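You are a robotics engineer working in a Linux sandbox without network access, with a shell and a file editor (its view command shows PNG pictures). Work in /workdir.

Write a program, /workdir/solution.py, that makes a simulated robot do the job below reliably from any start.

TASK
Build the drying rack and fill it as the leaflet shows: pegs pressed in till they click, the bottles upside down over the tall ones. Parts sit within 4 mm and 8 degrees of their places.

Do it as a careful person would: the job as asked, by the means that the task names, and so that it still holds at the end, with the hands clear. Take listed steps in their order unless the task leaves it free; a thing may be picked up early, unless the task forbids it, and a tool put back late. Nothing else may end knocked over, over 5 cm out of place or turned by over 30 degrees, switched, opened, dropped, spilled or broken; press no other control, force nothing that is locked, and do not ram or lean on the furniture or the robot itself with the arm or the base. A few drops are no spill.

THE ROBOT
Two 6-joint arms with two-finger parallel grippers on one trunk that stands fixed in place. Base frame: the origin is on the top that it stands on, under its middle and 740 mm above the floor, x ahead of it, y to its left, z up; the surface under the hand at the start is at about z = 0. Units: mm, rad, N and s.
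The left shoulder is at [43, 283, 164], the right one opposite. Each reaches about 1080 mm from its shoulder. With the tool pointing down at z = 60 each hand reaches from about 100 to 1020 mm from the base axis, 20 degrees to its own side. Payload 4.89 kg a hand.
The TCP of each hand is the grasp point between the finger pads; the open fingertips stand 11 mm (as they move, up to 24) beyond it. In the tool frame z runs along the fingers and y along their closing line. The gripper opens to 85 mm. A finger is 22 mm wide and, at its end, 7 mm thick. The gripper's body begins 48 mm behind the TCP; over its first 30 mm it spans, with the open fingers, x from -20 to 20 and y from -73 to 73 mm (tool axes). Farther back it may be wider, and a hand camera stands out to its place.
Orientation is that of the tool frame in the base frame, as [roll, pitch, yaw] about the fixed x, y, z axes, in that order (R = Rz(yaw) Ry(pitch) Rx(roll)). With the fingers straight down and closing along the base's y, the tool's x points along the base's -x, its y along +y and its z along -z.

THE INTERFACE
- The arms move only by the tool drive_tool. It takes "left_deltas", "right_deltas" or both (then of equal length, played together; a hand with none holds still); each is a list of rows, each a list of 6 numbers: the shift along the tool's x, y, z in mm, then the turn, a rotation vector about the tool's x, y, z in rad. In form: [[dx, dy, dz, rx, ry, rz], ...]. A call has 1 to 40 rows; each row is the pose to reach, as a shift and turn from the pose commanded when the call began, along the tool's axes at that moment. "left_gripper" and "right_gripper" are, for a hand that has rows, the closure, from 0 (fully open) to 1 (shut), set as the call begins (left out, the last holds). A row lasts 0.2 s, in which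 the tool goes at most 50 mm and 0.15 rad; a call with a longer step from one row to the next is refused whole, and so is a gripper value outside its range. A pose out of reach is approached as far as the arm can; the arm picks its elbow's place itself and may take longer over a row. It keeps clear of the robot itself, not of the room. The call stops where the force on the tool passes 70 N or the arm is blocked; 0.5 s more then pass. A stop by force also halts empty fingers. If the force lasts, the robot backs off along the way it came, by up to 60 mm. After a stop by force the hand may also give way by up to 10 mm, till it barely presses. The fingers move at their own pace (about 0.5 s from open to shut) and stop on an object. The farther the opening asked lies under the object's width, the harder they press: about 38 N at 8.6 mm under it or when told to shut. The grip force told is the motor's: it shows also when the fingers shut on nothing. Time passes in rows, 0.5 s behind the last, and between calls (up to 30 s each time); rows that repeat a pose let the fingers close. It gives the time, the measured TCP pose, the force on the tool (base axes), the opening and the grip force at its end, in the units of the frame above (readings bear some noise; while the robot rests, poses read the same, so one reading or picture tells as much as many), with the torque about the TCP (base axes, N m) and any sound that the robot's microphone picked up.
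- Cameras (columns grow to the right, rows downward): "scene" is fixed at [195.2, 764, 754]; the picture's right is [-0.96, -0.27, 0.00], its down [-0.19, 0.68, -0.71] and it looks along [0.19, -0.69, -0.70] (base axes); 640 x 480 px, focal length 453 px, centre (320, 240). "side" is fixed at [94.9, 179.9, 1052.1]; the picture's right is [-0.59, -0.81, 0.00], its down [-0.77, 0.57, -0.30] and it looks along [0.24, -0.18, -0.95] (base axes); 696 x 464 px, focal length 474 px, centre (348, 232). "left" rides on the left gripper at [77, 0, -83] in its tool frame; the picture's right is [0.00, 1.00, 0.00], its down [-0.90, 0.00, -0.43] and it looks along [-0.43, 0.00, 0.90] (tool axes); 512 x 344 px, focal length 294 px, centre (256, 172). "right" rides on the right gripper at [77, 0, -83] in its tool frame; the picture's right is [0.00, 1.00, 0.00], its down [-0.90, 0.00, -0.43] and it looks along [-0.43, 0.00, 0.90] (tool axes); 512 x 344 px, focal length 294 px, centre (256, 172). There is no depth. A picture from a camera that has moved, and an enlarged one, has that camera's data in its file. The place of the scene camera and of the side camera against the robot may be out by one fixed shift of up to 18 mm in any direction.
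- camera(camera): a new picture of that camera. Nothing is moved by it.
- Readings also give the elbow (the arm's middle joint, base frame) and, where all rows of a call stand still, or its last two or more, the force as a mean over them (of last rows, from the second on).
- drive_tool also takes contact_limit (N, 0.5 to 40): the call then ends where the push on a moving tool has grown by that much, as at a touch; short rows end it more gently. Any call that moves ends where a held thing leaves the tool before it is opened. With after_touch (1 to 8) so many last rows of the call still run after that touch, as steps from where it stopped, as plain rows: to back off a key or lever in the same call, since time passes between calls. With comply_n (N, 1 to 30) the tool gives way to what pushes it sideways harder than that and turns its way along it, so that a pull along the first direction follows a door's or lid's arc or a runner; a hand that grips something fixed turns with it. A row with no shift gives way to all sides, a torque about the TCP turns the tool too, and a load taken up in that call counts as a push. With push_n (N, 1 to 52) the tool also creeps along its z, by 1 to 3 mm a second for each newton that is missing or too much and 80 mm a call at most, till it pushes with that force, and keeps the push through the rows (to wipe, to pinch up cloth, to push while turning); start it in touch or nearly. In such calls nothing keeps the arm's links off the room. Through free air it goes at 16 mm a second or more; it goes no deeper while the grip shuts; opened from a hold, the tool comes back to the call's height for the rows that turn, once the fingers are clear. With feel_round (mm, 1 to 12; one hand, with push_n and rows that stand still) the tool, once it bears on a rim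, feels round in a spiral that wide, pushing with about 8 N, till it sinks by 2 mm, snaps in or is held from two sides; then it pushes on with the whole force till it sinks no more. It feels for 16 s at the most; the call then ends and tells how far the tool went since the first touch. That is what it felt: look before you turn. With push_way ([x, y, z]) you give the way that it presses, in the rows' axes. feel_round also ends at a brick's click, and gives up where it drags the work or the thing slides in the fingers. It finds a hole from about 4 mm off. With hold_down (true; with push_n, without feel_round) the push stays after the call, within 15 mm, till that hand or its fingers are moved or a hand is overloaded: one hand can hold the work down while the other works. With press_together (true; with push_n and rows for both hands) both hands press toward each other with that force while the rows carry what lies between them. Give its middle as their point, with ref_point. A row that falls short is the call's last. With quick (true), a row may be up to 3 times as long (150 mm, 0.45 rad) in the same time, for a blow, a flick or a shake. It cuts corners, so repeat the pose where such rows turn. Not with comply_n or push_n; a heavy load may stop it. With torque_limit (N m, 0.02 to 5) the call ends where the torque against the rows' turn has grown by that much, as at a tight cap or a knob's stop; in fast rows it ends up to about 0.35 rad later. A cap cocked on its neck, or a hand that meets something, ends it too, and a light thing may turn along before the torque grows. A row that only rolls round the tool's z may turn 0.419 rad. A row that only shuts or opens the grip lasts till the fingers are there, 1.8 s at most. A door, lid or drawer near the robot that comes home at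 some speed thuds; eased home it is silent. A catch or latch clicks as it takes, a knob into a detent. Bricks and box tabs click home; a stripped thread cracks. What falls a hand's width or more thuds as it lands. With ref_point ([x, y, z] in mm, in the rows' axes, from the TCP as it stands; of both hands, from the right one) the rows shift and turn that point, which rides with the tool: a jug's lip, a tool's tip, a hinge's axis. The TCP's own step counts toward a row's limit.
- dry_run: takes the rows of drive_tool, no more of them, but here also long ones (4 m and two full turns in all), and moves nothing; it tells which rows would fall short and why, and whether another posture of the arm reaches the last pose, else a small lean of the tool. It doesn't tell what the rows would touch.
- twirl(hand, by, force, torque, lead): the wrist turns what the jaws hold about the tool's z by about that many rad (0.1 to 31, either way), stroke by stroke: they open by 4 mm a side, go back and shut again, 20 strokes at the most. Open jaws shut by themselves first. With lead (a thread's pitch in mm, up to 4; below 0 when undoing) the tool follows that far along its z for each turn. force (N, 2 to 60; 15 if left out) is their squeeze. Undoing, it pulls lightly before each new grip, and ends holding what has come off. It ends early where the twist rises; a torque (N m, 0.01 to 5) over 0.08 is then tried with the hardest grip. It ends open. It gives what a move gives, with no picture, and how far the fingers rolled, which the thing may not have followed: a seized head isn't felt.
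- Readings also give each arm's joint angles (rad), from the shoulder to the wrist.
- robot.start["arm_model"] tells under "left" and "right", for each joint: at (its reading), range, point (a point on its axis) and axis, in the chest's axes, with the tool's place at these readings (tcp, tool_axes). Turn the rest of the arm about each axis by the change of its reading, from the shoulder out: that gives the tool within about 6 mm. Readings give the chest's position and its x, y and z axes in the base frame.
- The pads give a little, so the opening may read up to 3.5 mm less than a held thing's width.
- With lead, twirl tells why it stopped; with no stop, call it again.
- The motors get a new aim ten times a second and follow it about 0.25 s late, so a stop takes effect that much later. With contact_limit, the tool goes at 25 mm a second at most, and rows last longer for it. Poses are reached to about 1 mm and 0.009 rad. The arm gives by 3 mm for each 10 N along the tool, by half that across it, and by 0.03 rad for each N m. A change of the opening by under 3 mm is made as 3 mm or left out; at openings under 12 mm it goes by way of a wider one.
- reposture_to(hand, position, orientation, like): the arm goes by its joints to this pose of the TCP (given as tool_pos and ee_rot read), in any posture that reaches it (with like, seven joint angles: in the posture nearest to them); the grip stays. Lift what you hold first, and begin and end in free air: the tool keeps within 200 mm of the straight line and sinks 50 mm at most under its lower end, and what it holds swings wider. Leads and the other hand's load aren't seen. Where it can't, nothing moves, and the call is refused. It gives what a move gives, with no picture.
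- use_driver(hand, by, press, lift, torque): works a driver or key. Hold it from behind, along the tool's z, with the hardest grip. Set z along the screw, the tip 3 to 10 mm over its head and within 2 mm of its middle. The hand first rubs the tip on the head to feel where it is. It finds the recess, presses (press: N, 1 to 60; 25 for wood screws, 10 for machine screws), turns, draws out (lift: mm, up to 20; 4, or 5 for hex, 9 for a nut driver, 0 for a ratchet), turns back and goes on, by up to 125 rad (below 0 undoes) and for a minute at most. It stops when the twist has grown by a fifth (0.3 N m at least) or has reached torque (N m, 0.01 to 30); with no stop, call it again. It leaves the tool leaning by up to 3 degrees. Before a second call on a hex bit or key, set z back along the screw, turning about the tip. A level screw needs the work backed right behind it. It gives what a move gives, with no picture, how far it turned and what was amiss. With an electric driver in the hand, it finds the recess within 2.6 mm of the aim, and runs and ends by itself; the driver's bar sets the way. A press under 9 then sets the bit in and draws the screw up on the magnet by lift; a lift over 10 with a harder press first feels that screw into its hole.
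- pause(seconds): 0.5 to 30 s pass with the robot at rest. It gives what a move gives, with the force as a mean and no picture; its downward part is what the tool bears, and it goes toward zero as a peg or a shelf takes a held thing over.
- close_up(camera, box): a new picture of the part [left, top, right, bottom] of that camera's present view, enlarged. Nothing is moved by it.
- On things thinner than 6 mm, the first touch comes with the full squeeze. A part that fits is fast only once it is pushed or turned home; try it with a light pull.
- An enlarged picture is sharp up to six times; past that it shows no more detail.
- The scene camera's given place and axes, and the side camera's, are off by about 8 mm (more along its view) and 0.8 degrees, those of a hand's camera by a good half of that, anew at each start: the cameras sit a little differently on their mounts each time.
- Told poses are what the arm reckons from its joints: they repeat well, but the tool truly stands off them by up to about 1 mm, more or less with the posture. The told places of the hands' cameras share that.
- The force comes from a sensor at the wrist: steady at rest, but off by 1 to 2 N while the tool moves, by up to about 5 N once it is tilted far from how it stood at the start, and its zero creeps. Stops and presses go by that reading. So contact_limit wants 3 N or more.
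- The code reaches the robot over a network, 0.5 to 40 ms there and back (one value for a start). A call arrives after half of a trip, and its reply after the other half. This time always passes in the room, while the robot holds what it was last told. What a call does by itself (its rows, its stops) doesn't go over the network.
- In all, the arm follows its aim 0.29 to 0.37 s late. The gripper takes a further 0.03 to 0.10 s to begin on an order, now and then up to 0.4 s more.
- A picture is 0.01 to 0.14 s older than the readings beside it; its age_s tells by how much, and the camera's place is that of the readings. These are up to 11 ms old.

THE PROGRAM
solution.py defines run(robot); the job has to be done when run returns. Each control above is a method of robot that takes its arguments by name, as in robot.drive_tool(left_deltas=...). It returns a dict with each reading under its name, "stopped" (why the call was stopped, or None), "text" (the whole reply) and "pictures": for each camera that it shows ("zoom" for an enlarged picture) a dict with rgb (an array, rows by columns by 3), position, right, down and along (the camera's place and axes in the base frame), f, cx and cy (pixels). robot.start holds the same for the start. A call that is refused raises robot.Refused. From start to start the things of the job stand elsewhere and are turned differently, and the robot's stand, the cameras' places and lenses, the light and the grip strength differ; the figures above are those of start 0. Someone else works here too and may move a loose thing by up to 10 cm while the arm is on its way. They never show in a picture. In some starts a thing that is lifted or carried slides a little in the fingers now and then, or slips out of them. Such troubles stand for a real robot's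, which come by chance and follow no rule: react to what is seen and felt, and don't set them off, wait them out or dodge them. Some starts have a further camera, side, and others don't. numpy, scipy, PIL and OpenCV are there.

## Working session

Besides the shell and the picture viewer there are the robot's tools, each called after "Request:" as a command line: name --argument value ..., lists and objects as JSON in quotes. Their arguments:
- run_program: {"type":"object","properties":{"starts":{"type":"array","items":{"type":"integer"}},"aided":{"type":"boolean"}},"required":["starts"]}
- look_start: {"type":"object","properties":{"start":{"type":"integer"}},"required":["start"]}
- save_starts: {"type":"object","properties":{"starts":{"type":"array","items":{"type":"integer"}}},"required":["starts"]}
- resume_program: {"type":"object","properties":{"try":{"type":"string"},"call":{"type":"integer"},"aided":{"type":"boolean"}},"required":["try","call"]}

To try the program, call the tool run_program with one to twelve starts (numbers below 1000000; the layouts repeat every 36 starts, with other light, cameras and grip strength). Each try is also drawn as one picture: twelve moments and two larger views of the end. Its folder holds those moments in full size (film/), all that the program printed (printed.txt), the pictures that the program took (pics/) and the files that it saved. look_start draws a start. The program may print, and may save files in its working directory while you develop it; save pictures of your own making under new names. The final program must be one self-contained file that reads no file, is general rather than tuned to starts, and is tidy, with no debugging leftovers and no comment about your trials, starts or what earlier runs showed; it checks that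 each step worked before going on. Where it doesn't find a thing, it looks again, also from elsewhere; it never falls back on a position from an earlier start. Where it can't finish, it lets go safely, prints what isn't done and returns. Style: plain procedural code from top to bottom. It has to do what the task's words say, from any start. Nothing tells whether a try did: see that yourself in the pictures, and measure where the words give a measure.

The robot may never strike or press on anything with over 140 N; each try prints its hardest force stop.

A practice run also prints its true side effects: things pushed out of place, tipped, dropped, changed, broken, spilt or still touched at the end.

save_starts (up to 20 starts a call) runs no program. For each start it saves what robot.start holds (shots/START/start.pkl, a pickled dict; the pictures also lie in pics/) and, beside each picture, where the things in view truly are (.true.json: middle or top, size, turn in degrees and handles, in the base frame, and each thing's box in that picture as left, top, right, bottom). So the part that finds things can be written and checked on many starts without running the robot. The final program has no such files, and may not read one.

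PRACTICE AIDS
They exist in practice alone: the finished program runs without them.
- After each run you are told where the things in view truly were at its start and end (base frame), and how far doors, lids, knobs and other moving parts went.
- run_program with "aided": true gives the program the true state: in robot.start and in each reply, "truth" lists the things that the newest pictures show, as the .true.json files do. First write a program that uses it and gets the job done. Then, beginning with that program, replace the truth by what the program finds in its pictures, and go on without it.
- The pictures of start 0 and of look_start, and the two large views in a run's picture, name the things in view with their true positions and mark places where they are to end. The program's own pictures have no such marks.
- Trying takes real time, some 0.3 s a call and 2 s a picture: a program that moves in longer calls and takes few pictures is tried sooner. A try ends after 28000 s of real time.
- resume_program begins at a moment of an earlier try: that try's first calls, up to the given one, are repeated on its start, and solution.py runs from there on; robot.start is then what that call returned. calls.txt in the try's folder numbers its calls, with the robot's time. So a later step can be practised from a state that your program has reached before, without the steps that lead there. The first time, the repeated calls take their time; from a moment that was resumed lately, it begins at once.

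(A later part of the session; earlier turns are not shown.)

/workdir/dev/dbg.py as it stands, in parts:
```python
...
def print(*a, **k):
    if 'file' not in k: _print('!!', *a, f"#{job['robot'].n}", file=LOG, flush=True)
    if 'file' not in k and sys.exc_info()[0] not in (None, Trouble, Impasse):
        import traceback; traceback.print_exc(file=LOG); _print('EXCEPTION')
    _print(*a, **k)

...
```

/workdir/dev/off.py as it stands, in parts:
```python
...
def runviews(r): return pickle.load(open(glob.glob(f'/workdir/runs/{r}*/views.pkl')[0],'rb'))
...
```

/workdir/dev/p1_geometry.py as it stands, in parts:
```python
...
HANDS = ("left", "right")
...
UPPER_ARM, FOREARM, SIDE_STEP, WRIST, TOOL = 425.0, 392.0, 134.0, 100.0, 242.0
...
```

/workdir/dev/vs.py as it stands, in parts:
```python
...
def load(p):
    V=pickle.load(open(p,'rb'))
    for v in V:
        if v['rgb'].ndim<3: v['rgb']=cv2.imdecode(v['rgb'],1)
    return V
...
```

View /workdir/runs/040_start28/film.png

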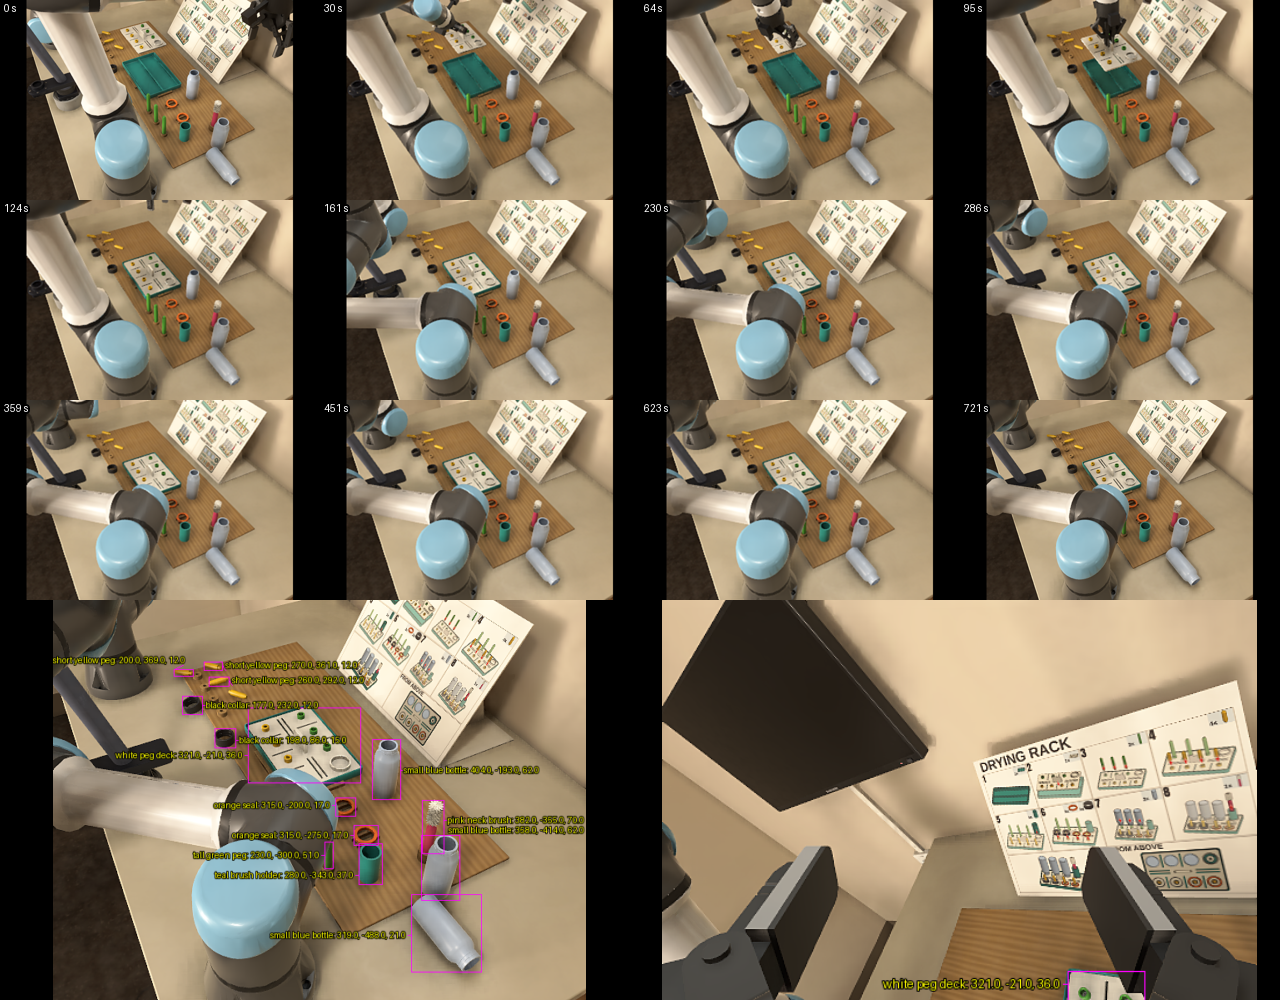

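```bash
cd /workdir && cat dev/e14.py; cat dev/off.py; cat dev/ed.py; ls runs/040_start28; grep -n "def look_from" -A42 dev/p*.py; grep -h "out of reach" runs/03[4-9]*/log.txt runs/040*/log.txt | grep -v "joint 2 at its end" | cut -c1-250 | head -40
```

```text
CHANCE.update({None: 0, 'brush': 1})
def run(robot):
    try:
        restore(robot, '/workdir/runs/034_start32/cp_9.pkl'); job['fallen'] = {'collar'}
        install([STEPS[10], STEPS[16]])
    finally:
        dump()
# offline harness
import sys,time; sys.path.insert(0,'/workdir/dev'); sys.path.insert(0,'/workdir')
from vs import *
import os
for p in sorted(glob.glob('/workdir/dev/p[0-9]_*.py')): exec(compile(open(p).read(),p,'exec'))
np.set_printoptions(suppress=True,precision=2,linewidth=170)
def reset():
    job.clear(); job.update(offsets=dict.fromkeys(HANDS,0),fallen=set(),tried=[],things=[],fixtures=[],load={h:None for h in HANDS},random=np.random.default_rng(0),correction={h:np.eye(4) for h in HANDS},balance={h:np.ones(3) for h in HANDS},focal={h:293.9 for h in HANDS})
reset()
def from_shot(p):
    now={}
    for h in HANDS:
        now[h+'_tool_pos']=p['tool'][h][:3,3]; now[h+'_ee_rot']=Rotation.from_matrix(p['tool'][h][:3,:3]).as_euler('xyz'); now[h+'_joint angles']=np.insert(p['q'][h],2,0); now[h+'_finger_gap']=p['gap'][h]
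    job['now']=now; return make_view(p['cam'],p,p['rgb'])
def from_view(v):
    job['now']=v['now']; m=v['mount']
    w=make_view(v['hand'],dict(position=m[:3,3],along=m[:3,2],right=m[:3,0],f=v['f'],cx=v['centre'][0],cy=v['centre'][1]),v['rgb']); return w
def draw(view,things,reach=1.2,crop=None,up=1):
    im=view['rgb'].copy(); e=cv2.morphologyEx(view['robot'].astype(np.uint8),cv2.MORPH_GRADIENT,np.ones((3,3)))>0; im[e]=(255,0,255)
    im=cv2.resize(im,None,fx=up,fy=up,interpolation=cv2.INTER_CUBIC); allp=[]
    for t in things:
        P,N,o,c,f,sh=find_edges(t,view,[],reach)
        if not len(P): continue
        for p,q,cc in zip(project(view,P)[0],project(view,P+N*o[:,None])[0],c):
            cv2.circle(im,tuple(np.int32(((p+.5)*up-.5)*8)),8,(255,0,0),-1,cv2.LINE_AA,3)
        allp.append(project(view,P)[0]*up)
    if crop and allp:
        a=np.concatenate(allp); lo=np.maximum(a.min(0)-crop,0).astype(int); hi=(a.max(0)+crop).astype(int); im=im[lo[1]:hi[1],lo[0]:hi[0]]
    return im
def rv(V,i):
    """replay view i of a run's views.pkl, with the job as it then was"""
    v=V[i]; job.update(offsets=v.get('offsets',dict.fromkeys(HANDS,0)),now=v['now'],correction=dict(v['correction']),balance=dict(v['balance']),load=dict(v['load']),things=[dict(t) for t in v['things']],calibrated=set(HANDS),lost=None,tried=[])
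    for t in job['things']:
        if 'seat' not in t and t['kind'] in OUTLINES: t['views']=[]
    if known('tray'): set_fixtures(known('tray')[0]['pose'])
    m=v['mount']; rgb=v['rgb'] if v['rgb'].ndim==3 else cv2.imdecode(v['rgb'],1)
    w=make_view(v['hand'],dict(position=m[:3,3],along=m[:3,2],right=m[:3,0],f=v['f'],cx=v['centre'][0]+.5,cy=v['centre'][1]+.5),np.ascontiguousarray(rgb[...,::-1])); w['id']=i; w['mount']=m; return w
def runviews(r): return pickle.load(open(glob.glob(f'/workdir/runs/{r}*/views.pkl')[0],'rb'))
def crop(v,p,half=70,colour=None,things=()):
    q,s=project(v,[p]); q=q[0]; h=half/s[0]*0.75
    M=np.float32([[160/(2*h),0,-(q[0]-h)*160/(2*h)],[0,160/(2*h),-(q[1]-h)*160/(2*h)]])
    a=cv2.warpAffine(v['rgb'],M,(160,160),flags=cv2.INTER_CUBIC)
    b=np.dstack([cv2.warpAffine(np.uint8(colour_map(v,colour)*255*(1-.6*v['robot'])),M,(160,160))]*3) if colour else a.copy()
    for t in things:
        P=find_edges(t,v,[],1.2)[0]
        for x in (project(v,P)[0]@M[:,:2].T+M[:,2] if len(P) else ()): cv2.circle(b,tuple(np.int32(x*8)),6,(255,0,0),-1,cv2.LINE_AA,3)
    return np.hstack([a,b])
def grid(ims,labels=None,cols=4):
    ims=[np.ascontiguousarray(i) for i in ims]
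    for i,im in enumerate(ims): cv2.putText(im,str(labels[i] if labels else i),(3,12),0,0.42,(255,255,0),1,cv2.LINE_AA)
    ims=ims+[0*ims[0]]*(-len(ims)%cols)
    cv2.imwrite('/workdir/m.png',np.vstack([np.hstack(ims[k:k+cols]) for k in range(0,len(ims),cols)])[...,::-1])
def sees(v,p,b=20):
    q=project(v,[p])[0][0]; H,W=v['rgb'].shape[:2]
    return b<q[0]<W-b and b<q[1]<H-b and not v['robot'][int(q[1]),int(q[0])] and apply(np.linalg.inv(camera(v)),[p])[0,2]>0
def sub(path, old, new, count=1):
    s=open(path).read()
    assert s.count(old)>=1, (path, old[:60])
    open(path,'w').write(s.replace(old,new,count))
def between(path, start, end, new):
    s=open(path).read(); i=s.index(start); j=s.index(end,i+1) if end else len(s)
    open(path,'w').write(s[:i]+new+s[j:])
P1,P2,P3,P4,P5,P6=[f'/workdir/dev/{n}.py' for n in ('p1_geometry','p2_motion','p3_vision','p4_finding','p5_planning','p6_handling')]
calls.txt
cp_0.pkl
film
film.png
log.txt
pics
printed.txt
solution.py
views.pkl
dev/p5_planning.py:36:def look_from(hand, point, distance, tilt, dislike=None):
dev/p5_planning.py-37-    """Turn a hand camera to a point; tells whether that could be done."""
dev/p5_planning.py-38-    found = None if job["load"][hand] else viewpoint(hand, np.array(point, float), distance, tilt, dislike)
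dev/p5_planning.py-39-    return found is not None and try_travel(hand, found[0], FULL_GAP, found[1])
dev/p5_planning.py-40-
dev/p5_planning.py-41-
dev/p5_planning.py-42-@functools.lru_cache(None)
dev/p5_planning.py-43-def grips(kind):
dev/p5_planning.py-44-    """Ways to hold a part: its poses in the tool frame, and for each how poor the hold is, the angle in degrees
dev/p5_planning.py-45-    by which the tool is off the top of the part, and how much of the top is left free."""
dev/p5_planning.py-46-    tip = fingertip(WIDTH[kind])
dev/p5_planning.py-47-    if kind == "deck":
dev/p5_planning.py-48-        poses = np.array([frame((0, 0, tip + height), -Z, side * Y) for height in (9, 15, 20) for side in (1, -1)])
dev/p5_planning.py-49-        return poses @ turn(0 * Z, -np.mean(TAB[0]) * X), np.arange(6) // 2, np.zeros(6), np.zeros(6)
dev/p5_planning.py-50-    if kind == "seal":
dev/p5_planning.py-51-        poses = np.array([frame((0, 0, tip - depth), -Z) for depth in (2.7, 2.0)])
dev/p5_planning.py-52-        return poses, np.array([0, 4]), np.zeros(2), np.zeros(2)
dev/p5_planning.py-53-    length, (low, high) = LENGTH[kind], SHANK[kind]
dev/p5_planning.py-54-    pitches = np.array([0, 180] + [side * pitch for pitch in (15, 30, 45, 55, 65, 78, 90, 102, 115, 125, 135, 150, 165)
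dev/p5_planning.py-55-                                   for side in (1, -1)])
dev/p5_planning.py-56-    depths = np.r_[-4:6, 7, 10, 14, 18] if RADIUS[kind] < 8 else np.r_[0:5, 6, 9, 12, 15, 18, 22]
dev/p5_planning.py-57-    choices = np.array(list(itertools.product(pitches, np.arange(0, length + 1, max(length // 16, 2)), depths)), float)
dev/p5_planning.py-58-    pitch, height, depth = choices.T
dev/p5_planning.py-59-    axes = np.outer(np.sin(np.radians(pitch)), X) - np.outer(np.cos(np.radians(pitch)), Z)
dev/p5_planning.py-60-    places = np.outer(tip - depth, Z) + (length / 2 - height)[:, None] * axes
dev/p5_planning.py-61-    _, first = np.unique(np.column_stack([pitch, places]).round(), axis=0, return_index=True)
dev/p5_planning.py-62-    poses = turn(np.outer(np.pi - np.radians(pitch[first]), Y), places[first])
dev/p5_planning.py-63-    heights = np.arange(low + 0.25, high, 0.5)
dev/p5_planning.py-64-    line = apply(poses, np.outer(heights - length / 2, Z))
dev/p5_planning.py-65-    covered = (np.abs(line[..., 0]) < 10.5) & (line[..., 2] < tip - 0.7) & (line[..., 2] > tip - 36)
dev/p5_planning.py-66-    bite, middle = covered.sum(1) / 2, (covered * heights).sum(1) / np.maximum(covered.sum(1), 1)
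dev/p5_planning.py-67-    inside = np.where(covered, np.minimum(tip - line[..., 2], 11 - np.abs(line[..., 0])), 0).max(1)
dev/p5_planning.py-68-    mean_depth = (covered * (tip - line[..., 2])).sum(1) / np.maximum(covered.sum(1), 1)
dev/p5_planning.py-69-    local = np.linalg.inv(poses)
dev/p5_planning.py-70-    palm = palm_room(local, WIDTH[kind], part_solids({"kind": kind, "pose": np.eye(4)}))
dev/p5_planning.py-71-    free_top = length / 2 - apply(local, finger_points(WIDTH[kind])[:, :3])[..., 2].max(1)
dev/p5_planning.py-72-    poor = (2.5 * np.maximum(1 - bite / min(high - low, 26), 0) + np.abs(middle - length / 2) / 60
dev/p5_planning.py-73-            + 2 * np.maximum(1 - inside / min(0.7 * RADIUS[kind], 10), 0) + 2.5 * np.maximum(3 - mean_depth, 0))
dev/p5_planning.py-74-    good = (bite >= LEAST_BITE[kind]) & (inside > 2.2) & (palm > 1)
dev/p5_planning.py-75-    return poses[good], poor[good], np.abs(pitch[first][good]), free_top[good]
dev/p5_planning.py-76-
dev/p5_planning.py-77-
dev/p5_planning.py-78-def end_grips(kind):
   #905 left {'left_gripper': 0.0} pos [251.8 235.7 302.2] F [ 0.5 -1.   1.2] gap 85.1 grip 0.0 | left hand out of reach, approached as far as the arm can: row 13 (row 13: the arm would meet the robot's body; short by 15.0 mm and 0.087 rad)
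   #907 left {'left_gripper': 0.0} pos [253.  236.4 301.7] F [ 0.7 -1.1  1.1] gap 85.1 grip 0.1 | left hand out of reach, approached as far as the arm can: row 1 (row 1: the arm would meet the robot's body; short by 14.0 mm and 0.087 rad)
   #909 left {'left_gripper': 0.0} pos [259.  238.  302.9] F [ 0.6 -0.9  1.2] gap 85.1 grip 0.0 | left hand out of reach, approached as far as the arm can: row 1 (row 1: the arm would meet the robot's body; short by 8.0 mm and 0.052 rad)
   #266 right {} pos [310.5 -45.8 100.8] F [0.9 0.1 0. ] gap 12.9 grip 39.9 | right hand out of reach, approached as far as the arm can: row 4 (row 4: the arm would meet the other arm; short by 6.0 mm and 0.0 rad)
   #267 right {} pos [310.5 -45.6  99.1] F [1.1 0.1 0.2] gap 12.9 grip 39.6 | right hand out of reach, approached as far as the arm can: row 1 (row 1: the arm would meet the other arm; short by 6.0 mm and 0.0 rad)
   #268 right {} pos [310.5 -45.6  99.3] F [ 1.   0.1 -0.1] gap 12.9 grip 39.7 | right hand out of reach, approached as far as the arm can: row 1 (row 1: the arm would meet the other arm; short by 5.0 mm and 0.0 rad)
   #269 right {} pos [310.5 -45.6  99.2] F [1.  0.3 0. ] gap 12.9 grip 39.6 | right hand out of reach, approached as far as the arm can: row 1 (row 1: the arm would meet the other arm; short by 5.0 mm and 0.0 rad)
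   #270 right {} pos [310.5 -45.6  99.2] F [ 1.   0.1 -0.1] gap 12.9 grip 39.8 | right hand out of reach, approached as far as the arm can: row 1 (row 1: the arm would meet the other arm; short by 5.0 mm and 0.0 rad)
   #271 right {'contact_limit': 5.0} pos [310.5 -45.6  99.2] F [ 1.5  0.1 -0.2] gap 12.9 grip 39.4 | right hand out of reach, approached as far as the arm can: row 1 (row 1: the arm would meet the other arm; short by 4.0 mm and 0.0 rad)
   #272 right {'push_n': 10} pos [310.5 -45.6  99.2] F [ 1.3  0.1 -0.2] gap 12.9 grip 39.5 | right hand out of reach, approached as far as the arm can: row 1 (row 1: the arm would meet the robot's body; short by 0.0 mm and 0.0 rad)
   #273 right {'push_n': 10} pos [310.3 -45.4  97.2] F [ 1.2  0.1 -0.1] gap 12.9 grip 39.5 | right hand out of reach, approached as far as the arm can: row 1 (row 1: the arm would meet the robot's body; short by 0.0 mm and 0.0 rad)
   #274 right {'push_n': 17} pos [310.4 -45.6  96.1] F [ 1.  -0.4  0.4] gap 12.9 grip 39.8 | right hand out of reach, approached as far as the arm can: row 1 (row 1: the arm would meet the robot's body; short by 0.0 mm and 0.0 rad)
   #275 right {'push_n': 24} pos [310.4 -45.6  96.2] F [ 1.1  0.1 -0.2] gap 12.9 grip 39.7 | right hand out of reach, approached as far as the arm can: row 1 (row 1: the arm would meet the robot's body; short by 0.0 mm and 0.0 rad)
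   #276 right {'push_n': 31} pos [310.4 -45.6  96.1] F [0.9 0.1 0.2] gap 12.9 grip 40.0 | right hand out of reach, approached as far as the arm can: row 1 (row 1: the arm would meet the robot's body; short by 0.0 mm and 0.0 rad)
   #277 right {'push_n': 38} pos [310.4 -45.6  96.1] F [ 1.1  0.1 -0.1] gap 12.9 grip 40.3 | right hand out of reach, approached as far as the arm can: row 1 (row 1: the arm would meet the robot's body; short by 0.0 mm and 0.0 rad)
   #278 right {'push_n': 45} pos [310.4 -45.6  96.1] F [ 1.4 -0.1  0.3] gap 12.9 grip 39.5 | right hand out of reach, approached as far as the arm can: row 1 (row 1: the arm would meet the robot's body; short by 0.0 mm and 0.0 rad)
   #279 right {'push_n': 52} pos [310.5 -45.6  96.1] F [1. 0. 0.] gap 12.9 grip 39.8 | right hand out of reach, approached as far as the arm can: row 1 (row 1: the arm would meet the robot's body; short by 0.0 mm and 0.0 rad)
   #280 right {'push_n': 14} pos [310.4 -45.6  96.1] F [ 1.2 -0.2 -0.1] gap 12.9 grip 39.3 | right hand out of reach, approached as far as the arm can: row 1 (row 1: the arm would meet the robot's body; short by 0.0 mm and 0.0 rad)
   #281 right {'push_n': 3} pos [310.4 -45.6  96.1] F [1.1 0.  0.2] gap 12.9 grip 39.5 | right hand out of reach, approached as far as the arm can: row 1 (row 1: the arm would meet the robot's body; short by 0.0 mm and 0.0 rad)
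   #454 right {'right_gripper': 0.0} pos [250.3 347.2 183.6] F [ 1.1 -0.7  1. ] gap 85.2 grip 0.2 | right hand out of reach, approached as far as the arm can: row 17 (row 17: the arm would meet the other arm; short by 48.0 mm and 0.105 rad)
   #488 right {'right_gripper': 0.0} pos [206.2 299.3 136.3] F [ 0.1  0.2 -1. ] gap 84.8 grip 0.1 | right hand out of reach, approached as far as the arm can: row 15 (row 15: the arm would meet the other arm; short by 18.0 mm and 0.035 rad)
   #508 right {} pos [355.5 145.2 261.6] F [-1.   0.3 -0.6] gap 12.3 grip 35.7 | right hand out of reach, approached as far as the arm can: row 10 (row 10: the arm would meet the other arm; short by 8.0 mm and 0.035 rad)
   #639 left {'contact_limit': 15} pos [ 240.5 -346.7  200.4] F [0.3 0.2 0. ] gap 40.4 grip 0.1 | left hand out of reach, approached as far as the arm can: row 25 (row 25: the arm would meet the other arm; short by 5.0 mm and 0.0 rad)
   #157 right {'right_gripper': 0.0} pos [ 152.3 -346.4  665.6] F [-1.8  3.   3. ] gap 85.2 grip 0.0 | right hand out of reach, approached as far as the arm can: row 23 (row 23: the arm would meet the robot's body; short by 10.0 mm and 0.035 rad)
   #210 right {'right_gripper': 0.0} pos [250.2 -95.  501.2] F [-2.1  0.7  2.7] gap 85.2 grip 0.1 | right hand out of reach, approached as far as the arm can: row 1 (row 1: joint 2, 6 at its end (1 is at the shoulder); short by 39.0 mm and 0.122 rad)
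   #212 right {'right_gripper': 0.0} pos [250.3 -95.2 501.2] F [-2.   0.9  2.6] gap 85.2 grip 0.1 | right hand out of reach, approached as far as the arm can: row 1 (row 1: joint 2, 6 at its end (1 is at the shoulder); short by 42.0 mm and 0.122 rad)
   #213 right {'right_gripper': 0.0} pos [250.3 -95.2 501.2] F [-2.   1.   2.6] gap 85.2 grip 0.2 | right hand out of reach, approached as far as the arm can: row 1 (row 1: joint 2, 6 at its end (1 is at the shoulder); short by 43.0 mm and 0.122 rad)
   #215 right {'right_gripper': 0.0} pos [250.3 -95.2 501.2] F [-2.   0.9  2.7] gap 85.2 grip 0.1 | right hand out of reach, approached as far as the arm can: row 1 (row 1: joint 2, 6 at its end (1 is at the shoulder); short by 43.0 mm and 0.122 rad)
   #217 right {'right_gripper': 0.0} pos [250.3 -95.2 501.2] F [-1.9  0.6  2.6] gap 85.2 grip 0.0 | right hand out of reach, approached as far as the arm can: row 1 (row 1: joint 2, 6 at its end (1 is at the shoulder); short by 43.0 mm and 0.122 rad)
   #219 right {'right_gripper': 0.0} pos [250.3 -95.3 501.2] F [-2.   0.7  2.4] gap 85.2 grip 0.0 | right hand out of reach, approached as far as the arm can: row 1 (row 1: joint 2, 6 at its end (1 is at the shoulder); short by 43.0 mm and 0.122 rad)
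   #220 right {'right_gripper': 0.0} pos [250.3 -95.3 501.2] F [-2.   0.8  2.6] gap 85.2 grip 0.2 | right hand out of reach, approached as far as the arm can: row 1 (row 1: joint 2, 6 at its end (1 is at the shoulder); short by 43.0 mm and 0.122 rad)
   #222 right {'right_gripper': 0.0} pos [250.2 -95.2 501.2] F [-2.2  0.8  2.5] gap 85.2 grip 0.1 | right hand out of reach, approached as far as the arm can: row 1 (row 1: joint 2, 6 at its end (1 is at the shoulder); short by 43.0 mm and 0.122 rad)
   #224 right {'right_gripper': 0.0} pos [250.3 -95.2 501.2] F [-2.1  1.1  2.6] gap 85.2 grip 0.0 | right hand out of reach, approached as far as the arm can: row 1 (row 1: joint 2, 6 at its end (1 is at the shoulder); short by 43.0 mm and 0.122 rad)
   #226 right {'right_gripper': 0.0} pos [250.3 -95.2 501.2] F [-2.   0.9  2.5] gap 85.2 grip 0.0 | right hand out of reach, approached as far as the arm can: row 1 (row 1: joint 2, 6 at its end (1 is at the shoulder); short by 43.0 mm and 0.122 rad)
   #227 right {'right_gripper': 0.0} pos [250.3 -95.2 501.2] F [-2.   0.6  2.8] gap 85.2 grip 0.1 | right hand out of reach, approached as far as the arm can: row 1 (row 1: joint 2, 6 at its end (1 is at the shoulder); short by 43.0 mm and 0.122 rad)
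   #229 right {'right_gripper': 0.0} pos [250.3 -95.2 501.2] F [-1.9  0.8  2.8] gap 85.2 grip 0.1 | right hand out of reach, approached as far as the arm can: row 1 (row 1: joint 2, 6 at its end (1 is at the shoulder); short by 43.0 mm and 0.122 rad)
   #231 right {'right_gripper': 0.0} pos [250.3 -95.2 501.2] F [-1.9  0.7  2.7] gap 85.2 grip 0.1 | right hand out of reach, approached as far as the arm can: row 1 (row 1: joint 2, 6 at its end (1 is at the shoulder); short by 43.0 mm and 0.122 rad)
   #233 right {'right_gripper': 0.0} pos [250.3 -95.2 501.2] F [-1.9  0.8  2.6] gap 85.2 grip 0.1 | right hand out of reach, approached as far as the arm can: row 1 (row 1: joint 2, 6 at its end (1 is at the shoulder); short by 43.0 mm and 0.122 rad)
   #234 right {'right_gripper': 0.0} pos [250.3 -95.2 501.2] F [-2.1  0.8  2.7] gap 85.2 grip 0.1 | right hand out of reach, approached as far as the arm can: row 1 (row 1: joint 2, 6 at its end (1 is at the shoulder); short by 32.0 mm and 0.122 rad)
   #236 right {'right_gripper': 0.0} pos [250.2 -95.2 501.2] F [-1.8  1.1  2.6] gap 85.2 grip 0.1 | right hand out of reach, approached as far as the arm can: row 1 (row 1: joint 2, 6 at its end (1 is at the shoulder); short by 32.0 mm and 0.122 rad)
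```

```bash
cd /workdir && sed -n 1,40p dev/p5_planning.py; sed -n 78,400p dev/p5_planning.py
```

```text
# ---------------------------------------------------------------- choosing how to look, grip and hand over

def viewpoint(hand, point, distance, tilt, dislike=None):
    """A posture from which a hand camera sees a point, and one for the other arm; or None.

    The line of sight is about tilt degrees off the vertical. dislike gives a cost for poses of the camera.
    """
    tilts = np.unique(np.clip(tilt + np.array([-15, 0, 15, 30]), 0, 80))
    choices = [(lean, np.sin(np.radians(lean)) * way + np.cos(np.radians(lean)) * Z, heading)
               for lean in tilts for way in ROUND[::2 if lean else 24] for heading in ROUND[::2]]
    lenses = np.array([frame(point + distance * sight, -sight, heading) for _, sight, heading in choices])
    lenses = lenses @ turn(-0.1 * X)
    joints = inverse(hand, lenses @ np.linalg.inv(CAMERA))
    costs = effort(posture(hand), joints) + np.abs([choice[0] - tilt for choice in choices]) / 6
    costs = np.where(in_range(joints), costs + (dislike(lenses) if dislike else 0), np.inf)
    order = np.argsort(costs)[:np.isfinite(costs).sum()]
    shares, room = np.linspace(0.1, 1 - 30 / distance, 14), room_solids()
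    rays = lenses[:, None, :3, 3] + shares[:, None] * (point - lenses[:, None, :3, 3])
    for parked in itertools.chain([posture(OTHER[hand])], () if job["load"][OTHER[hand]] else parkings(OTHER[hand])):
        other = other_arm(hand, parked)
        for some in np.array_split(order, len(order) // 40 + 1):
            limbs = forward(hand, joints[some])[1]
            arms = [limb_distances(rays[some], limbs[:, i]) - LIMB_RADII[i] for i in range(5)]
            some = some[(np.min(arms + [distances(rays[some], other[0])], 0) > 30 * shares).all(1)
                        & (distances(rays[some], room + other[1]) > 0).all(1)] if len(some) else some
            if len(some):
                free = leeway(hand, joints[some], FULL_GAP, room, other, travelling=True)
                good = (free[:, :4].min(1) >= 0) & (free[:, 4] > -40)
                if good.any():
                    return joints[some[good][0]], parked
    return None


def look_from(hand, point, distance, tilt, dislike=None):
    """Turn a hand camera to a point; tells whether that could be done."""
    found = None if job["load"][hand] else viewpoint(hand, np.array(point, float), distance, tilt, dislike)
    return found is not None and try_travel(hand, found[0], FULL_GAP, found[1])

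def end_grips(kind):
    """The same for ways to hold a short part by its two ends, which only serve to move it elsewhere."""
    side, offset, depth = np.array(list(itertools.product((1, -1), np.arange(-9, 10, 1.5), np.arange(8, 14.5, 0.5)))).T
    places = np.outer(offset, X) + np.outer(fingertip(LENGTH[kind]) + RADIUS[kind] - depth, Z)
    poses = turn(np.outer(side * np.pi / 2, X), places)
    return poses, (offset / 7) ** 2 + np.abs(12.5 - depth) / 2, np.full(len(side), 90.0), np.zeros(len(side))


def width_in(kind, grip):
    """The width of a part between the pads."""
    return LENGTH[kind] if abs(grip[1, 2]) > 0.7 else WIDTH[kind]


def lead_in(pose, rise):
    """Poses of the tool from a part's place outward: straight up first, then back along the tool."""
    ups = np.array([up * Z for up in np.linspace(0, rise, int(rise / 16) + 2)])
    backs = rise * Z - np.outer(np.linspace(0, max(115 - rise, 20), 4)[1:], pose[:3, 2])
    return np.array([shifted(pose, offset) for offset in np.r_[ups, backs]])


def reaches(hand, poses, opening, room):
    """The postures of an arm along these poses, and one for the other arm; or None if it cannot go there."""
    joints = inverse(hand, poses)
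    if in_range(joints).all() and leeway(hand, joints, opening, room).min() >= 0:
        parked = aside(hand, joints, opening)
        if parked is not None:
            return joints, parked
    return None


def finger_room(poses, opening, solids):
    """How far the fingers at each pose are from the solids."""
    return distances(apply(poses, finger_points(opening)[:, :3]), solids).min(1)


def palm_room(poses, opening, solids):
    """The same for the rest of the gripper."""
    balls = hand_balls(opening)
    return (distances(apply(poses, balls[:, :3]), solids) - balls[:, 3]).min(1)


def spins(kind, count=24):
    return turn(np.outer(np.arange(1 if kind == "deck" else count) * 2 * np.pi / count, Z))


def ways_to_put(hand, kind, grip, target):
    """How a hand can bring a part that it holds to its place, the best way first."""
    room, poses = room_solids(), target @ spins(kind) @ np.linalg.inv(grip)
    joints = inverse(hand, poses)
    for play_room in (8, 4.5):
        opening = WIDTH[kind] + play_room
        spare = finger_room(shifted(poses, 1.5 * Z), opening + 6, room)
        costs = np.where(in_range(joints), effort(posture(hand), joints) - 0.5 * np.minimum(spare, 3), np.inf)
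        for index in np.argsort(costs)[:np.isfinite(costs).sum()]:
            found = reaches(hand, shifted(lead_in(poses[index], LEAD_IN[kind]), 1.0 * Z), opening, room)
            if found is not None:
                yield {"pose": poses[index], "opening": opening, "joints": found[0], "parked": found[1]}


def tool_poses(thing, holds, room, is_cornered):
    """The poses round a loose part in which the tool comes from above and its fingertips are free.

    Gives the poses, their lean in degrees, which of the holds each is, and one number for all that are turned alike.
    """
    kind, axis = thing["kind"], thing["pose"][:3, 2]
    heading = Z if abs(axis[2]) < 0.9 else (thing["pose"] if kind == "deck" else job["board"])[:3, 0]
    count, most_lean = (72, 72) if is_cornered else (24, 62)
    poses = (frame(place_of(thing), axis, heading) @ spins(kind, count))[:, None] @ np.linalg.inv(holds)
    lean = np.degrees(np.arccos(np.clip(-poses[..., 2, 2], -1, 1)))
    spin, hold = np.nonzero((lean < most_lean) & (np.abs(poses[..., 2, 1]) < (0.3 if kind in RINGS else 0.6)))
    width = width_in(kind, holds[0])
    tips = [(x, y, fingertip(width)) for x in (-11, 11) for y in (-width / 2, width / 2)]
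    free = distances(apply(poses[spin, hold], tips), room + FEET).min(1) >= 0
    spin, hold = spin[free], hold[free]
    groups = spin * 1000 + np.unique(holds[:, :3, 2].round(2), axis=0, return_inverse=True)[1].ravel()[hold]
    return poses[spin, hold], lean[spin, hold], hold, groups


def spare_room(poses, opening, room):
    """How much room the open fingers have to spare at each pose; -1 where the gripper does not fit."""
    clearances = [finger_room(poses, opening, room + FEET), palm_room(poses, opening, FEET),
                  palm_room(poses, opening, room) - 3]
    return np.where(np.min(clearances, 0) < 1, -1, finger_room(shifted(poses, 3 * Z), opening + 5, room))


def uses(kind, pitch, free_top):
    """For each thing that may be done with a part once it is taken, how ill each hold is suited to that."""
    shortfall = np.maximum(1 - free_top / min(0.4 * LENGTH.get(kind, np.inf), 40), 0)
    return {"put": np.where(pitch <= MOST_PITCH[kind], (pitch / 22) ** 2, np.inf),
            "hand over": np.where(shortfall < 0.3, 4 + 5 * shortfall, np.inf),
            "lay aside": np.full(len(pitch), 30.0)}


def ways_to_take(thing, play_room, by_ends):
    """Grips on a loose part that leave the fingers room, with the hand, the use and the cost of each."""
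    kind, room = thing["kind"], room_solids(but=thing)
    holds, poor, pitch, free_top = end_grips(kind) if by_ends else grips(kind)
    is_cornered = distances(thing["pose"][None, :3, 3], FEET)[0] < 50
    poses, lean, hold, groups = tool_poses(thing, holds, room, is_cornered)
    opening = width_in(kind, holds[0]) + play_room
    cramped = (play_room < 8) + (0.4 * np.maximum(6 - finger_room(poses, opening, FEET), 0) if is_cornered else 0)
    spare, options = np.full(len(poses), np.nan), []
    for use, extra in uses(kind, pitch, free_top).items():
        costs = poor[hold] + extra[hold] + cramped + (lean / 30) ** 2 + 6 * poses[:, 2, 1] ** 2
        order = np.argsort(costs)[:np.isfinite(costs).sum()]
        for group in np.unique(groups[order]):
            members = order[groups[order] == group]
            for some in np.array_split(members, len(members) // 12 + 1):
                new = some[np.isnan(spare[some])]
                if len(new):
                    spare[new] = spare_room(poses[new], opening, room)
                total = np.where(spare[some] > -1, costs[some] - 0.3 * np.minimum(spare[some], 2), np.inf)
                if np.isfinite(total).any():
                    best = some[np.argmin(total)]
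                    options.append((total.min(), use, poses[best], holds[hold[best]]))
                    break
    ways = []
    for hand in HANDS if options else ():
        joints = inverse(hand, np.array([option[2] for option in options]))
        strains = 0.25 * effort(PARKED[0], joints) + 10 * np.maximum(0.9 - joints[:, 2], 0)
        ways += [{"cost": cost + strain, "use": use, "pose": pose, "grip": grip, "hand": hand, "opening": opening}
                 for (cost, use, pose, grip), strain, fine in zip(options, strains, in_range(joints)) if fine]
    return ways


def meeting_postures(giver, grip, path, opening, onward):
    """Postures of the giving and the taking arm from which the taker can come in along a path; or None.

    The path is in the frame of the giver's tool. Of many places, one near the taker's onward posture is chosen.
    """
    taker, random, room = OTHER[giver], job["random"], room_solids()
    places = random.uniform(*MEETING_SPACE, (5000, 3))
    poses = turn(Rotation.random(5000, random).as_rotvec(), places) @ np.linalg.inv(grip)
    mine, yours = inverse(giver, poses), inverse(taker, poses @ path[0])
    costs = np.where(in_range(mine) & in_range(yours), effort(PARKED[0], mine) + effort(onward, yours), np.inf)
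    for pose in poses[np.argsort(costs)[:min(np.isfinite(costs).sum(), 40)]]:
        mine, yours = inverse(giver, pose @ DRAWN_BACK), inverse(taker, pose @ path)
        if in_range(np.r_[mine, yours], 0.08).all():
            free = np.r_[leeway(giver, mine, opening, room, other_arm(giver, yours[0], opening)),
                         leeway(taker, yours, opening, room, other_arm(taker, mine[0], opening))]
            if free[:, 0].min() > 15 and free[:, 1:3].min() > 5 and free[:, 3].min() > 0:
                return mine[0], yours[-1]
    return None


def way_to_hand_over(giver, kind, grip, target):
    """Where and how the other hand can take a part over, so that it can then put it in; or None."""
    taker, opening = OTHER[giver], WIDTH[kind] + 10
    holds, poor, pitch, _ = [column[grips(kind)[2] <= min(MOST_PITCH[kind], 45)] for column in grips(kind)]
    relative = ((grip @ spins(kind, 8))[:, None] @ np.linalg.inv(holds)).reshape(-1, 4, 4)
    holds, crossed = np.tile(holds, (8, 1, 1)), np.abs(relative[:, 1, 1])
    order = np.argsort(np.tile(poor + (pitch / 15) ** 2, 8) + 0.5 * crossed)
    giving = gripper_solids(np.eye(4), WIDTH[kind] + 4) + gripper_solids(np.eye(4), opening)
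    tried = []
    for some in np.array_split(order, len(order) // 150 + 1):
        some = some[finger_room(relative[some], opening - 4, giving) > 2.5]
        for index in some[palm_room(relative[some], opening, giving) > 5] if len(some) else ():
            if len(tried) > 7:
                return None
            if any(np.allclose(relative[index, :3, :3], earlier, atol=0.01) for earlier in tried):
                continue
            tried.append(relative[index, :3, :3])
            put = next(ways_to_put(taker, kind, holds[index], target), None)
            postures = put and meeting_postures(giver, grip, relative[index] @ DRAWN_BACK, opening, put["joints"][-1])
            if postures:
                return {"giver": postures[0], "taker": postures[1], "grip": holds[index], "opening": opening,
                        "relative": relative[index]}
    return None


def way_to_lay_aside(hand, kind, grip):
    """How a hand can put a part down on a free piece of the board, as steadily as its grip allows; or None."""
    room, opening = room_solids(), width_in(kind, grip) + 8
    spots = apply(job["board"], [(x, y, BOARD[2][1]) for x in range(-70, 141, 15) for y in range(-350, 351, 25)])
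    upright, balls = [solid for solid in room if solid[2] + solid[14] > 7], part_balls({"kind": kind})
    clearance = distances(spots + 12 * Z, upright)
    half = np.hypot(*DECK_HALF) if kind == "deck" else LENGTH[kind] / 2 + RADIUS[kind]
    spots = spots[np.argsort(np.abs(spots[:, 1]) / 10 - np.minimum(clearance, half + 50))[:12]]
    for slope in np.radians(STEADY[kind]):
        axes = np.cos(slope) * ROUND[::2] + np.sin(slope) * Z
        parts = np.array([frame(0 * Z, axis, Z if abs(slope) < 1.5 else way) for axis, way in zip(axes, ROUND[::2])])
        poses = (parts[:, None] @ spins(kind, 24 if abs(slope) < 1.5 else 1) @ np.linalg.inv(grip)).reshape(-1, 4, 4)
        poses = poses[np.argsort(poses[:, 2, 2])[:min((poses[:, 2, 2] < -0.55).sum(), 24)]]
        height = DECK_THICKNESS if kind == "deck" else resting_height(kind, axes[0])
        for spot, pose in itertools.product(spots, poses):
            lowest = apply(pose, finger_points(opening - 8)[:, :3])[:, 2].min()
            pose = shifted(pose, spot + max(height, -lowest) * Z)
            if (distances(apply(pose @ grip, balls[:, :3]), upright) < balls[:, 3]).any():
                continue
            found = reaches(hand, shifted(lead_in(pose, 40), 2 * Z), opening, room)
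            if found is not None:
                return {"pose": pose, "opening": opening, "joints": found[0], "parked": found[1]}
    return None


def has_failed(way):
    """Whether much the same way to take a part is to blame for too many troubles."""
    return sum(tried["blame"] for tried in job["tried"] if tried["hand"] == way["hand"]
               and np.allclose(tried["pose"][:3], way["pose"][:3], atol=(0.1, 0.1, 0.1, 20))) >= 1


def can_come_in(way, kind, room):
    """Whether the arm can come in to take a part this way; if so, its rise and postures are added to the way."""
    is_cornered = distances(way["pose"][None, :3, 3], FEET)[0] < 40
    for rise in (LEAD_IN[kind], 4) if is_cornered else (LEAD_IN[kind],):
        found = reaches(way["hand"], lead_in(way["pose"], rise), way["opening"], room)
        if found is not None:
            way.update(rise=rise, joints=found[0], parked=found[1])
            return True
    return False


def leads_on(way, thing, target):
    """Whether a part that is taken this way can then be put in, by this hand or the other."""
    kept = job["things"]
    forget(thing)
    if way["use"] == "put":
        onward = next(ways_to_put(way["hand"], thing["kind"], way["grip"], target), None)
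    else:
        onward = way_to_hand_over(way["hand"], thing["kind"], way["grip"], target)
    job["things"] = kept
    return onward is not None


def plan(thing, target):
    """The best way to take a part such that it can be brought to its target, or else laid aside; or None."""
    kind, room, fallback, tries = thing["kind"], room_solids(but=thing), None, 0
    for by_ends in (False, True) if LENGTH.get(kind, FULL_GAP) < 70 else (False,):
        ways = ways_to_take(thing, 8, by_ends) + ways_to_take(thing, 4.5, by_ends)
        ways = [way for way in ways if target is not None or way["use"] == "lay aside"]
        for way in sorted(ways, key=lambda way: way["cost"]):
            is_needless = way["use"] == "hand over" and tries > 20 or way["use"] == "lay aside" and fallback
            if is_needless or has_failed(way) or not can_come_in(way, kind, room):
                continue
            tries += way["use"] == "hand over"
            if way["use"] == "lay aside":
                fallback = way
            elif leads_on(way, thing, target):
                return way
    return fallback
```

```bash
cd /workdir && cp solution.py /tmp/sol_040.py && cat > solution.py <<'EOF'
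def run(robot):
    s = robot.start
    print(s["right_joint angles"], s["right_tool_pos"], s["right_ee_rot"], s["left_joint angles"])
EOF
```

```text
(no output)
```

Request:
resume_program --try "040_start28" --call 157

```text
start 28: the program ran to its end; ended at 143 s after 0 calls; force stops 0; side effects: none; picture: runs/041_start28/film.png
truly, at the start (base frame, mm): white peg deck middle [410.0, 250.0, 24.0], turned -90.0 degrees; small blue bottle middle [404.0, -193.0, 62.0], turned 139.0 degrees; small blue bottle middle [358.0, -414.0, 62.0], turned 88.0 degrees; small blue bottle middle [319.0, -488.0, 21.0], turned 1.0 degrees; black collar middle [177.0, 232.0, 12.0], turned 176.0 degrees; orange seal middle [315.0, -200.0, 17.0], turned -90.0 degrees; black collar middle [198.0, 86.0, 15.0], turned -72.0 degrees; orange seal middle [315.0, -275.0, 17.0], turned -90.0 degrees; teal brush holder middle [280.0, -343.0, 37.0], turned 152.0 degrees; pink neck brush middle [382.0, -355.0, 70.0], turned -90.0 degrees; tall green peg middle [230.0, -190.0, 51.0], turned -90.0 degrees; tall green peg middle [230.0, -245.0, 51.0], turned -90.0 degrees; tall green peg middle [230.0, -300.0, 51.0], turned -90.0 degrees; short yellow peg middle [260.0, 292.0, 12.0], turned -90.0 degrees; short yellow peg middle [200.0, 369.0, 12.0], turned -135.0 degrees; short yellow peg middle [270.0, 361.0, 12.0], turned -147.0 degrees
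truly, at the end (base frame, mm): white peg deck middle [321.0, -21.0, 36.0], turned -90.0 degrees; small blue bottle middle [404.0, -193.0, 62.0], turned 139.0 degrees; small blue bottle middle [358.0, -414.0, 62.0], turned 88.0 degrees; small blue bottle middle [319.0, -488.0, 21.0], turned 1.0 degrees; black collar middle [177.0, 232.0, 12.0], turned 176.0 degrees; orange seal middle [315.0, -200.0, 17.0], turned -90.0 degrees; orange seal middle [315.0, -275.0, 17.0], turned -90.0 degrees; teal brush holder middle [280.0, -343.0, 37.0], turned 152.0 degrees; pink neck brush middle [382.0, -355.0, 70.0], turned -90.0 degrees; tall green peg middle [230.0, -190.0, 51.0], turned -90.0 degrees; tall green peg middle [230.0, -245.0, 51.0], turned -90.0 degrees; tall green peg middle [230.0, -300.0, 51.0], turned -90.0 degrees; short yellow peg middle [260.0, 292.0, 12.0], turned -90.0 degrees; short yellow peg middle [200.0, 369.0, 12.0], turned -135.0 degrees; short yellow peg middle [270.0, 361.0, 12.0], turned -147.0 degrees; short yellow peg middle [280.0, 222.0, 12.0], turned -142.0 degrees
[0.988, -0.967, 0.0, 2.339, 3.581, 2.353, -1.96] [152.5, -346.5, 665.6] [-1.131, 0.086, -1.435] [0.955, 0.096, 0.0, 1.874, 1.983, 1.751, 1.478]
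```

```bash
cd /workdir && cat > /tmp/a.py <<'EOF'
exec(open('/workdir/dev/off.py').read())
def ahead(q):
    q=np.asarray(q); return UPPER_ARM*np.sin(q[...,1])+FOREARM*np.sin(q[...,1]+q[...,2])+WRIST*np.cos(q[...,1]+q[...,2]-q[...,3])
V=runviews('040_start28')
for i in (24,25,26):
    q=np.delete(V[i]['now']['right_joint angles'],2); print(i,V[i]['call'],q,ahead(q),V[i]['now']['right_tool_pos'])
A=[]
for r in sorted(glob.glob('/workdir/runs/03[6-9]*/views.pkl')+glob.glob('/workdir/runs/040*/views.pkl')):
    V=pickle.load(open(r,'rb'))
    a=[ahead(np.delete(v['now'][h+'_joint angles'],2)) for v in V for h in HANDS]
    print(r.split('/')[-2],np.sort(np.unique(np.round(a)))[:8])
EOF
python3 /tmp/a.py
```

```text
24 146 [ 0.18 -0.17  1.57  1.13  1.35  0.68] 409.51272401472795 [367.9, -172.5, 395.9]
25 151 [0.32 0.2  1.87 1.64 1.13 0.74] 517.6584279715489 [391.0, -61.3, 153.3]
26 156 [ 0.44  0.17  1.84  1.69  1.29 -0.8 ] 520.8113630393198 [378.5, -47.9, 161.7]
036_start36 [190. 197. 223. 225. 238. 245. 246. 249.]
036_start37 [112. 133. 152. 163. 178. 198. 202. 204.]
036_start39 [147. 152. 205. 206. 214. 215. 216. 228.]
036_start40 [152. 214. 237. 252. 254. 257. 258. 265.]
036_start41 [130. 169. 172. 193. 202. 203. 206. 215.]
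036_start42 [187. 199. 200. 213. 226. 241. 248. 251.]
037_start43 [105. 167. 169. 172. 182. 201. 223. 224.]
037_start44 [152. 178. 202. 203. 206. 211. 215. 216.]
037_start45 [154. 182. 207. 211. 216. 217. 222. 225.]
037_start48 [104. 122. 182. 186. 213. 216. 217. 222.]
037_start49 [193. 213. 226. 243. 245. 252. 254. 255.]
037_start54 [124. 201. 202. 214. 215. 223. 228. 233.]
038_start21 [151. 184. 188. 205. 206. 215. 221. 222.]
038_start22 [ 87. 163. 186. 203. 205. 214. 215. 217.]
038_start23 [366. 367. 379. 380. 389. 390. 392. 399.]
038_start24 [153. 160. 161. 169. 204. 205. 215. 216.]
038_start25 [150. 182. 196. 200. 205. 215. 231. 234.]
038_start28 [153. 196. 203. 204. 215. 229. 233. 234.]
039_start101 [153. 180. 198. 203. 204. 214. 216. 228.]
039_start102 [103. 115. 127. 142. 153. 180. 188. 189.]
039_start104 [182. 199. 201. 214. 218. 224. 231. 233.]
039_start107 [121. 176. 204. 206. 208. 215. 216. 220.]
039_start110 [162. 172. 201. 202. 210. 216. 226. 249.]
039_start23 [180. 213. 215. 222. 224. 229. 234. 241.]
040_start102 [ 91. 112. 116. 152. 153. 178. 187. 189.]
040_start103 [152. 173. 198. 204. 205. 213. 215. 224.]
040_start107 [152. 198. 203. 207. 213. 215. 240. 244.]
040_start19 [153. 198. 205. 206. 214. 215. 220. 225.]
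040_start28 [289. 346. 363. 364. 376. 410. 412. 421.]
040_start33 [ 31.  32.  33.  39. 104. 145. 146. 147.]
```

```bash
cd /workdir && ls dev /tmp/*.py | tr '\n' ' '; cat > /tmp/a.py <<'EOF'
exec(open('/workdir/dev/off.py').read())
def ahead(q):
    q=np.asarray(q); return UPPER_ARM*np.sin(q[...,1])+FOREARM*np.sin(q[...,1]+q[...,2])+WRIST*np.cos(q[...,1]+q[...,2]-q[...,3])
for r in ('040_start33','038_start22','040_start102'):
  V=runviews(r)
  for i,v in enumerate(V):
    for h in HANDS:
        q=np.delete(v['now'][h+'_joint angles'],2)
        if ahead(q)<100: print(r,i,v['call'],h,q,round(ahead(q)),v['now'][h+'_tool_pos'],v['load'][h] and v['load'][h]['kind'])
EOF
python3 /tmp/a.py; grep -l "plan(" dev/*.py /tmp/*.py | xargs ls -lt | head
```

```text
/tmp/a.py /tmp/b1.py /tmp/b2.py /tmp/b3.py /tmp/b4.py /tmp/b5.py /tmp/b6.py /tmp/b7.py /tmp/b8.py /tmp/b9.py /tmp/bench0.py /tmp/e.py /tmp/ed.py /tmp/ed1.py /tmp/ed2.py /tmp/ed3.py /tmp/ed4.py /tmp/ed5.py /tmp/press.py /tmp/sol_040.py /tmp/t1.py /tmp/t2.py /tmp/t3.py /tmp/t4.py /tmp/t5.py /tmp/t6.py /tmp/t7.py /tmp/t8.py  dev: ba1.py ba2.py bench.py c24L.npy cal24L.npy cal8L.npy col1.py col2.py col3.py dbg.py e1.py e10.py e11.py e12.py e13.py e14.py e2.py e3.py e4.py e5.py e6.py e7.py e8.py e9.py ed.py fall.py kin0.py off.py p1_geometry.py p2_motion.py p3_vision.py p4_finding.py p5_planning.py p6_handling.py pegs.py pix.py rect.py show.py t1.py t10.py t11.py t2.py t3.py t4.py t5.py t6.py t7.py t8.py t9.py vs.py ypegs.pkl ypegs.py 040_start33 87 521 left [-0.62 -1.18  2.2   1.23  1.85 -2.22] 39 [169.1, 416.6, 325.2] None
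040_start33 90 536 left [-0.69 -1.2   2.2   1.23  1.83 -2.29] 32 [169.9, 419.1, 325.5] None
040_start33 104 606 left [-0.68 -1.19  2.2   1.22  1.84 -2.28] 33 [169.2, 418.1, 325.4] None
040_start33 107 627 left [-0.68 -1.2   2.2   1.23  1.84 -2.28] 31 [168.9, 418.4, 326.5] None
038_start22 71 429 right [-0.27 -0.96  2.01  1.37  0.77 -1.39] 87 [277.5, -161.9, 472.1] None
038_start22 72 433 right [-0.27 -0.96  2.01  1.37  0.77 -1.39] 87 [277.5, -161.9, 472.1] None
040_start102 62 363 left [ 0.02 -1.15  2.62  1.95  0.92 -0.86] 91 [234.4, 135.2, 253.4] None
040_start102 63 367 left [ 0.02 -1.15  2.62  1.95  0.92 -0.86] 91 [234.4, 135.2, 253.4] None
040_start102 64 381 left [ 0.02 -1.15  2.62  1.95  0.92 -0.86] 91 [234.5, 135.2, 253.4] None
-rw-r--r-- 1 agent agent 118421 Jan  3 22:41 /tmp/sol_040.py
-rw-r--r-- 1 agent agent  30855 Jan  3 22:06 dev/p6_handling.py
-rw-r--r-- 1 agent agent  18498 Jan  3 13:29 dev/p5_planning.py
-rw-r--r-- 1 agent agent    702 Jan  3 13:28 /tmp/b8.py
-rw-r--r-- 1 agent agent    862 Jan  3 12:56 /tmp/b4.py
-rw-r--r-- 1 agent agent   3183 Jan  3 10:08 /tmp/ed2.py
-rw-r--r-- 1 agent agent   2451 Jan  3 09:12 dev/t8.py
-rw-r--r-- 1 agent agent   8030 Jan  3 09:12 /tmp/ed.py
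-rw-r--r-- 1 agent agent    962 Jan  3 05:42 dev/t11.py
-rw-r--r-- 1 agent agent   1620 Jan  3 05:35 dev/t10.py
```

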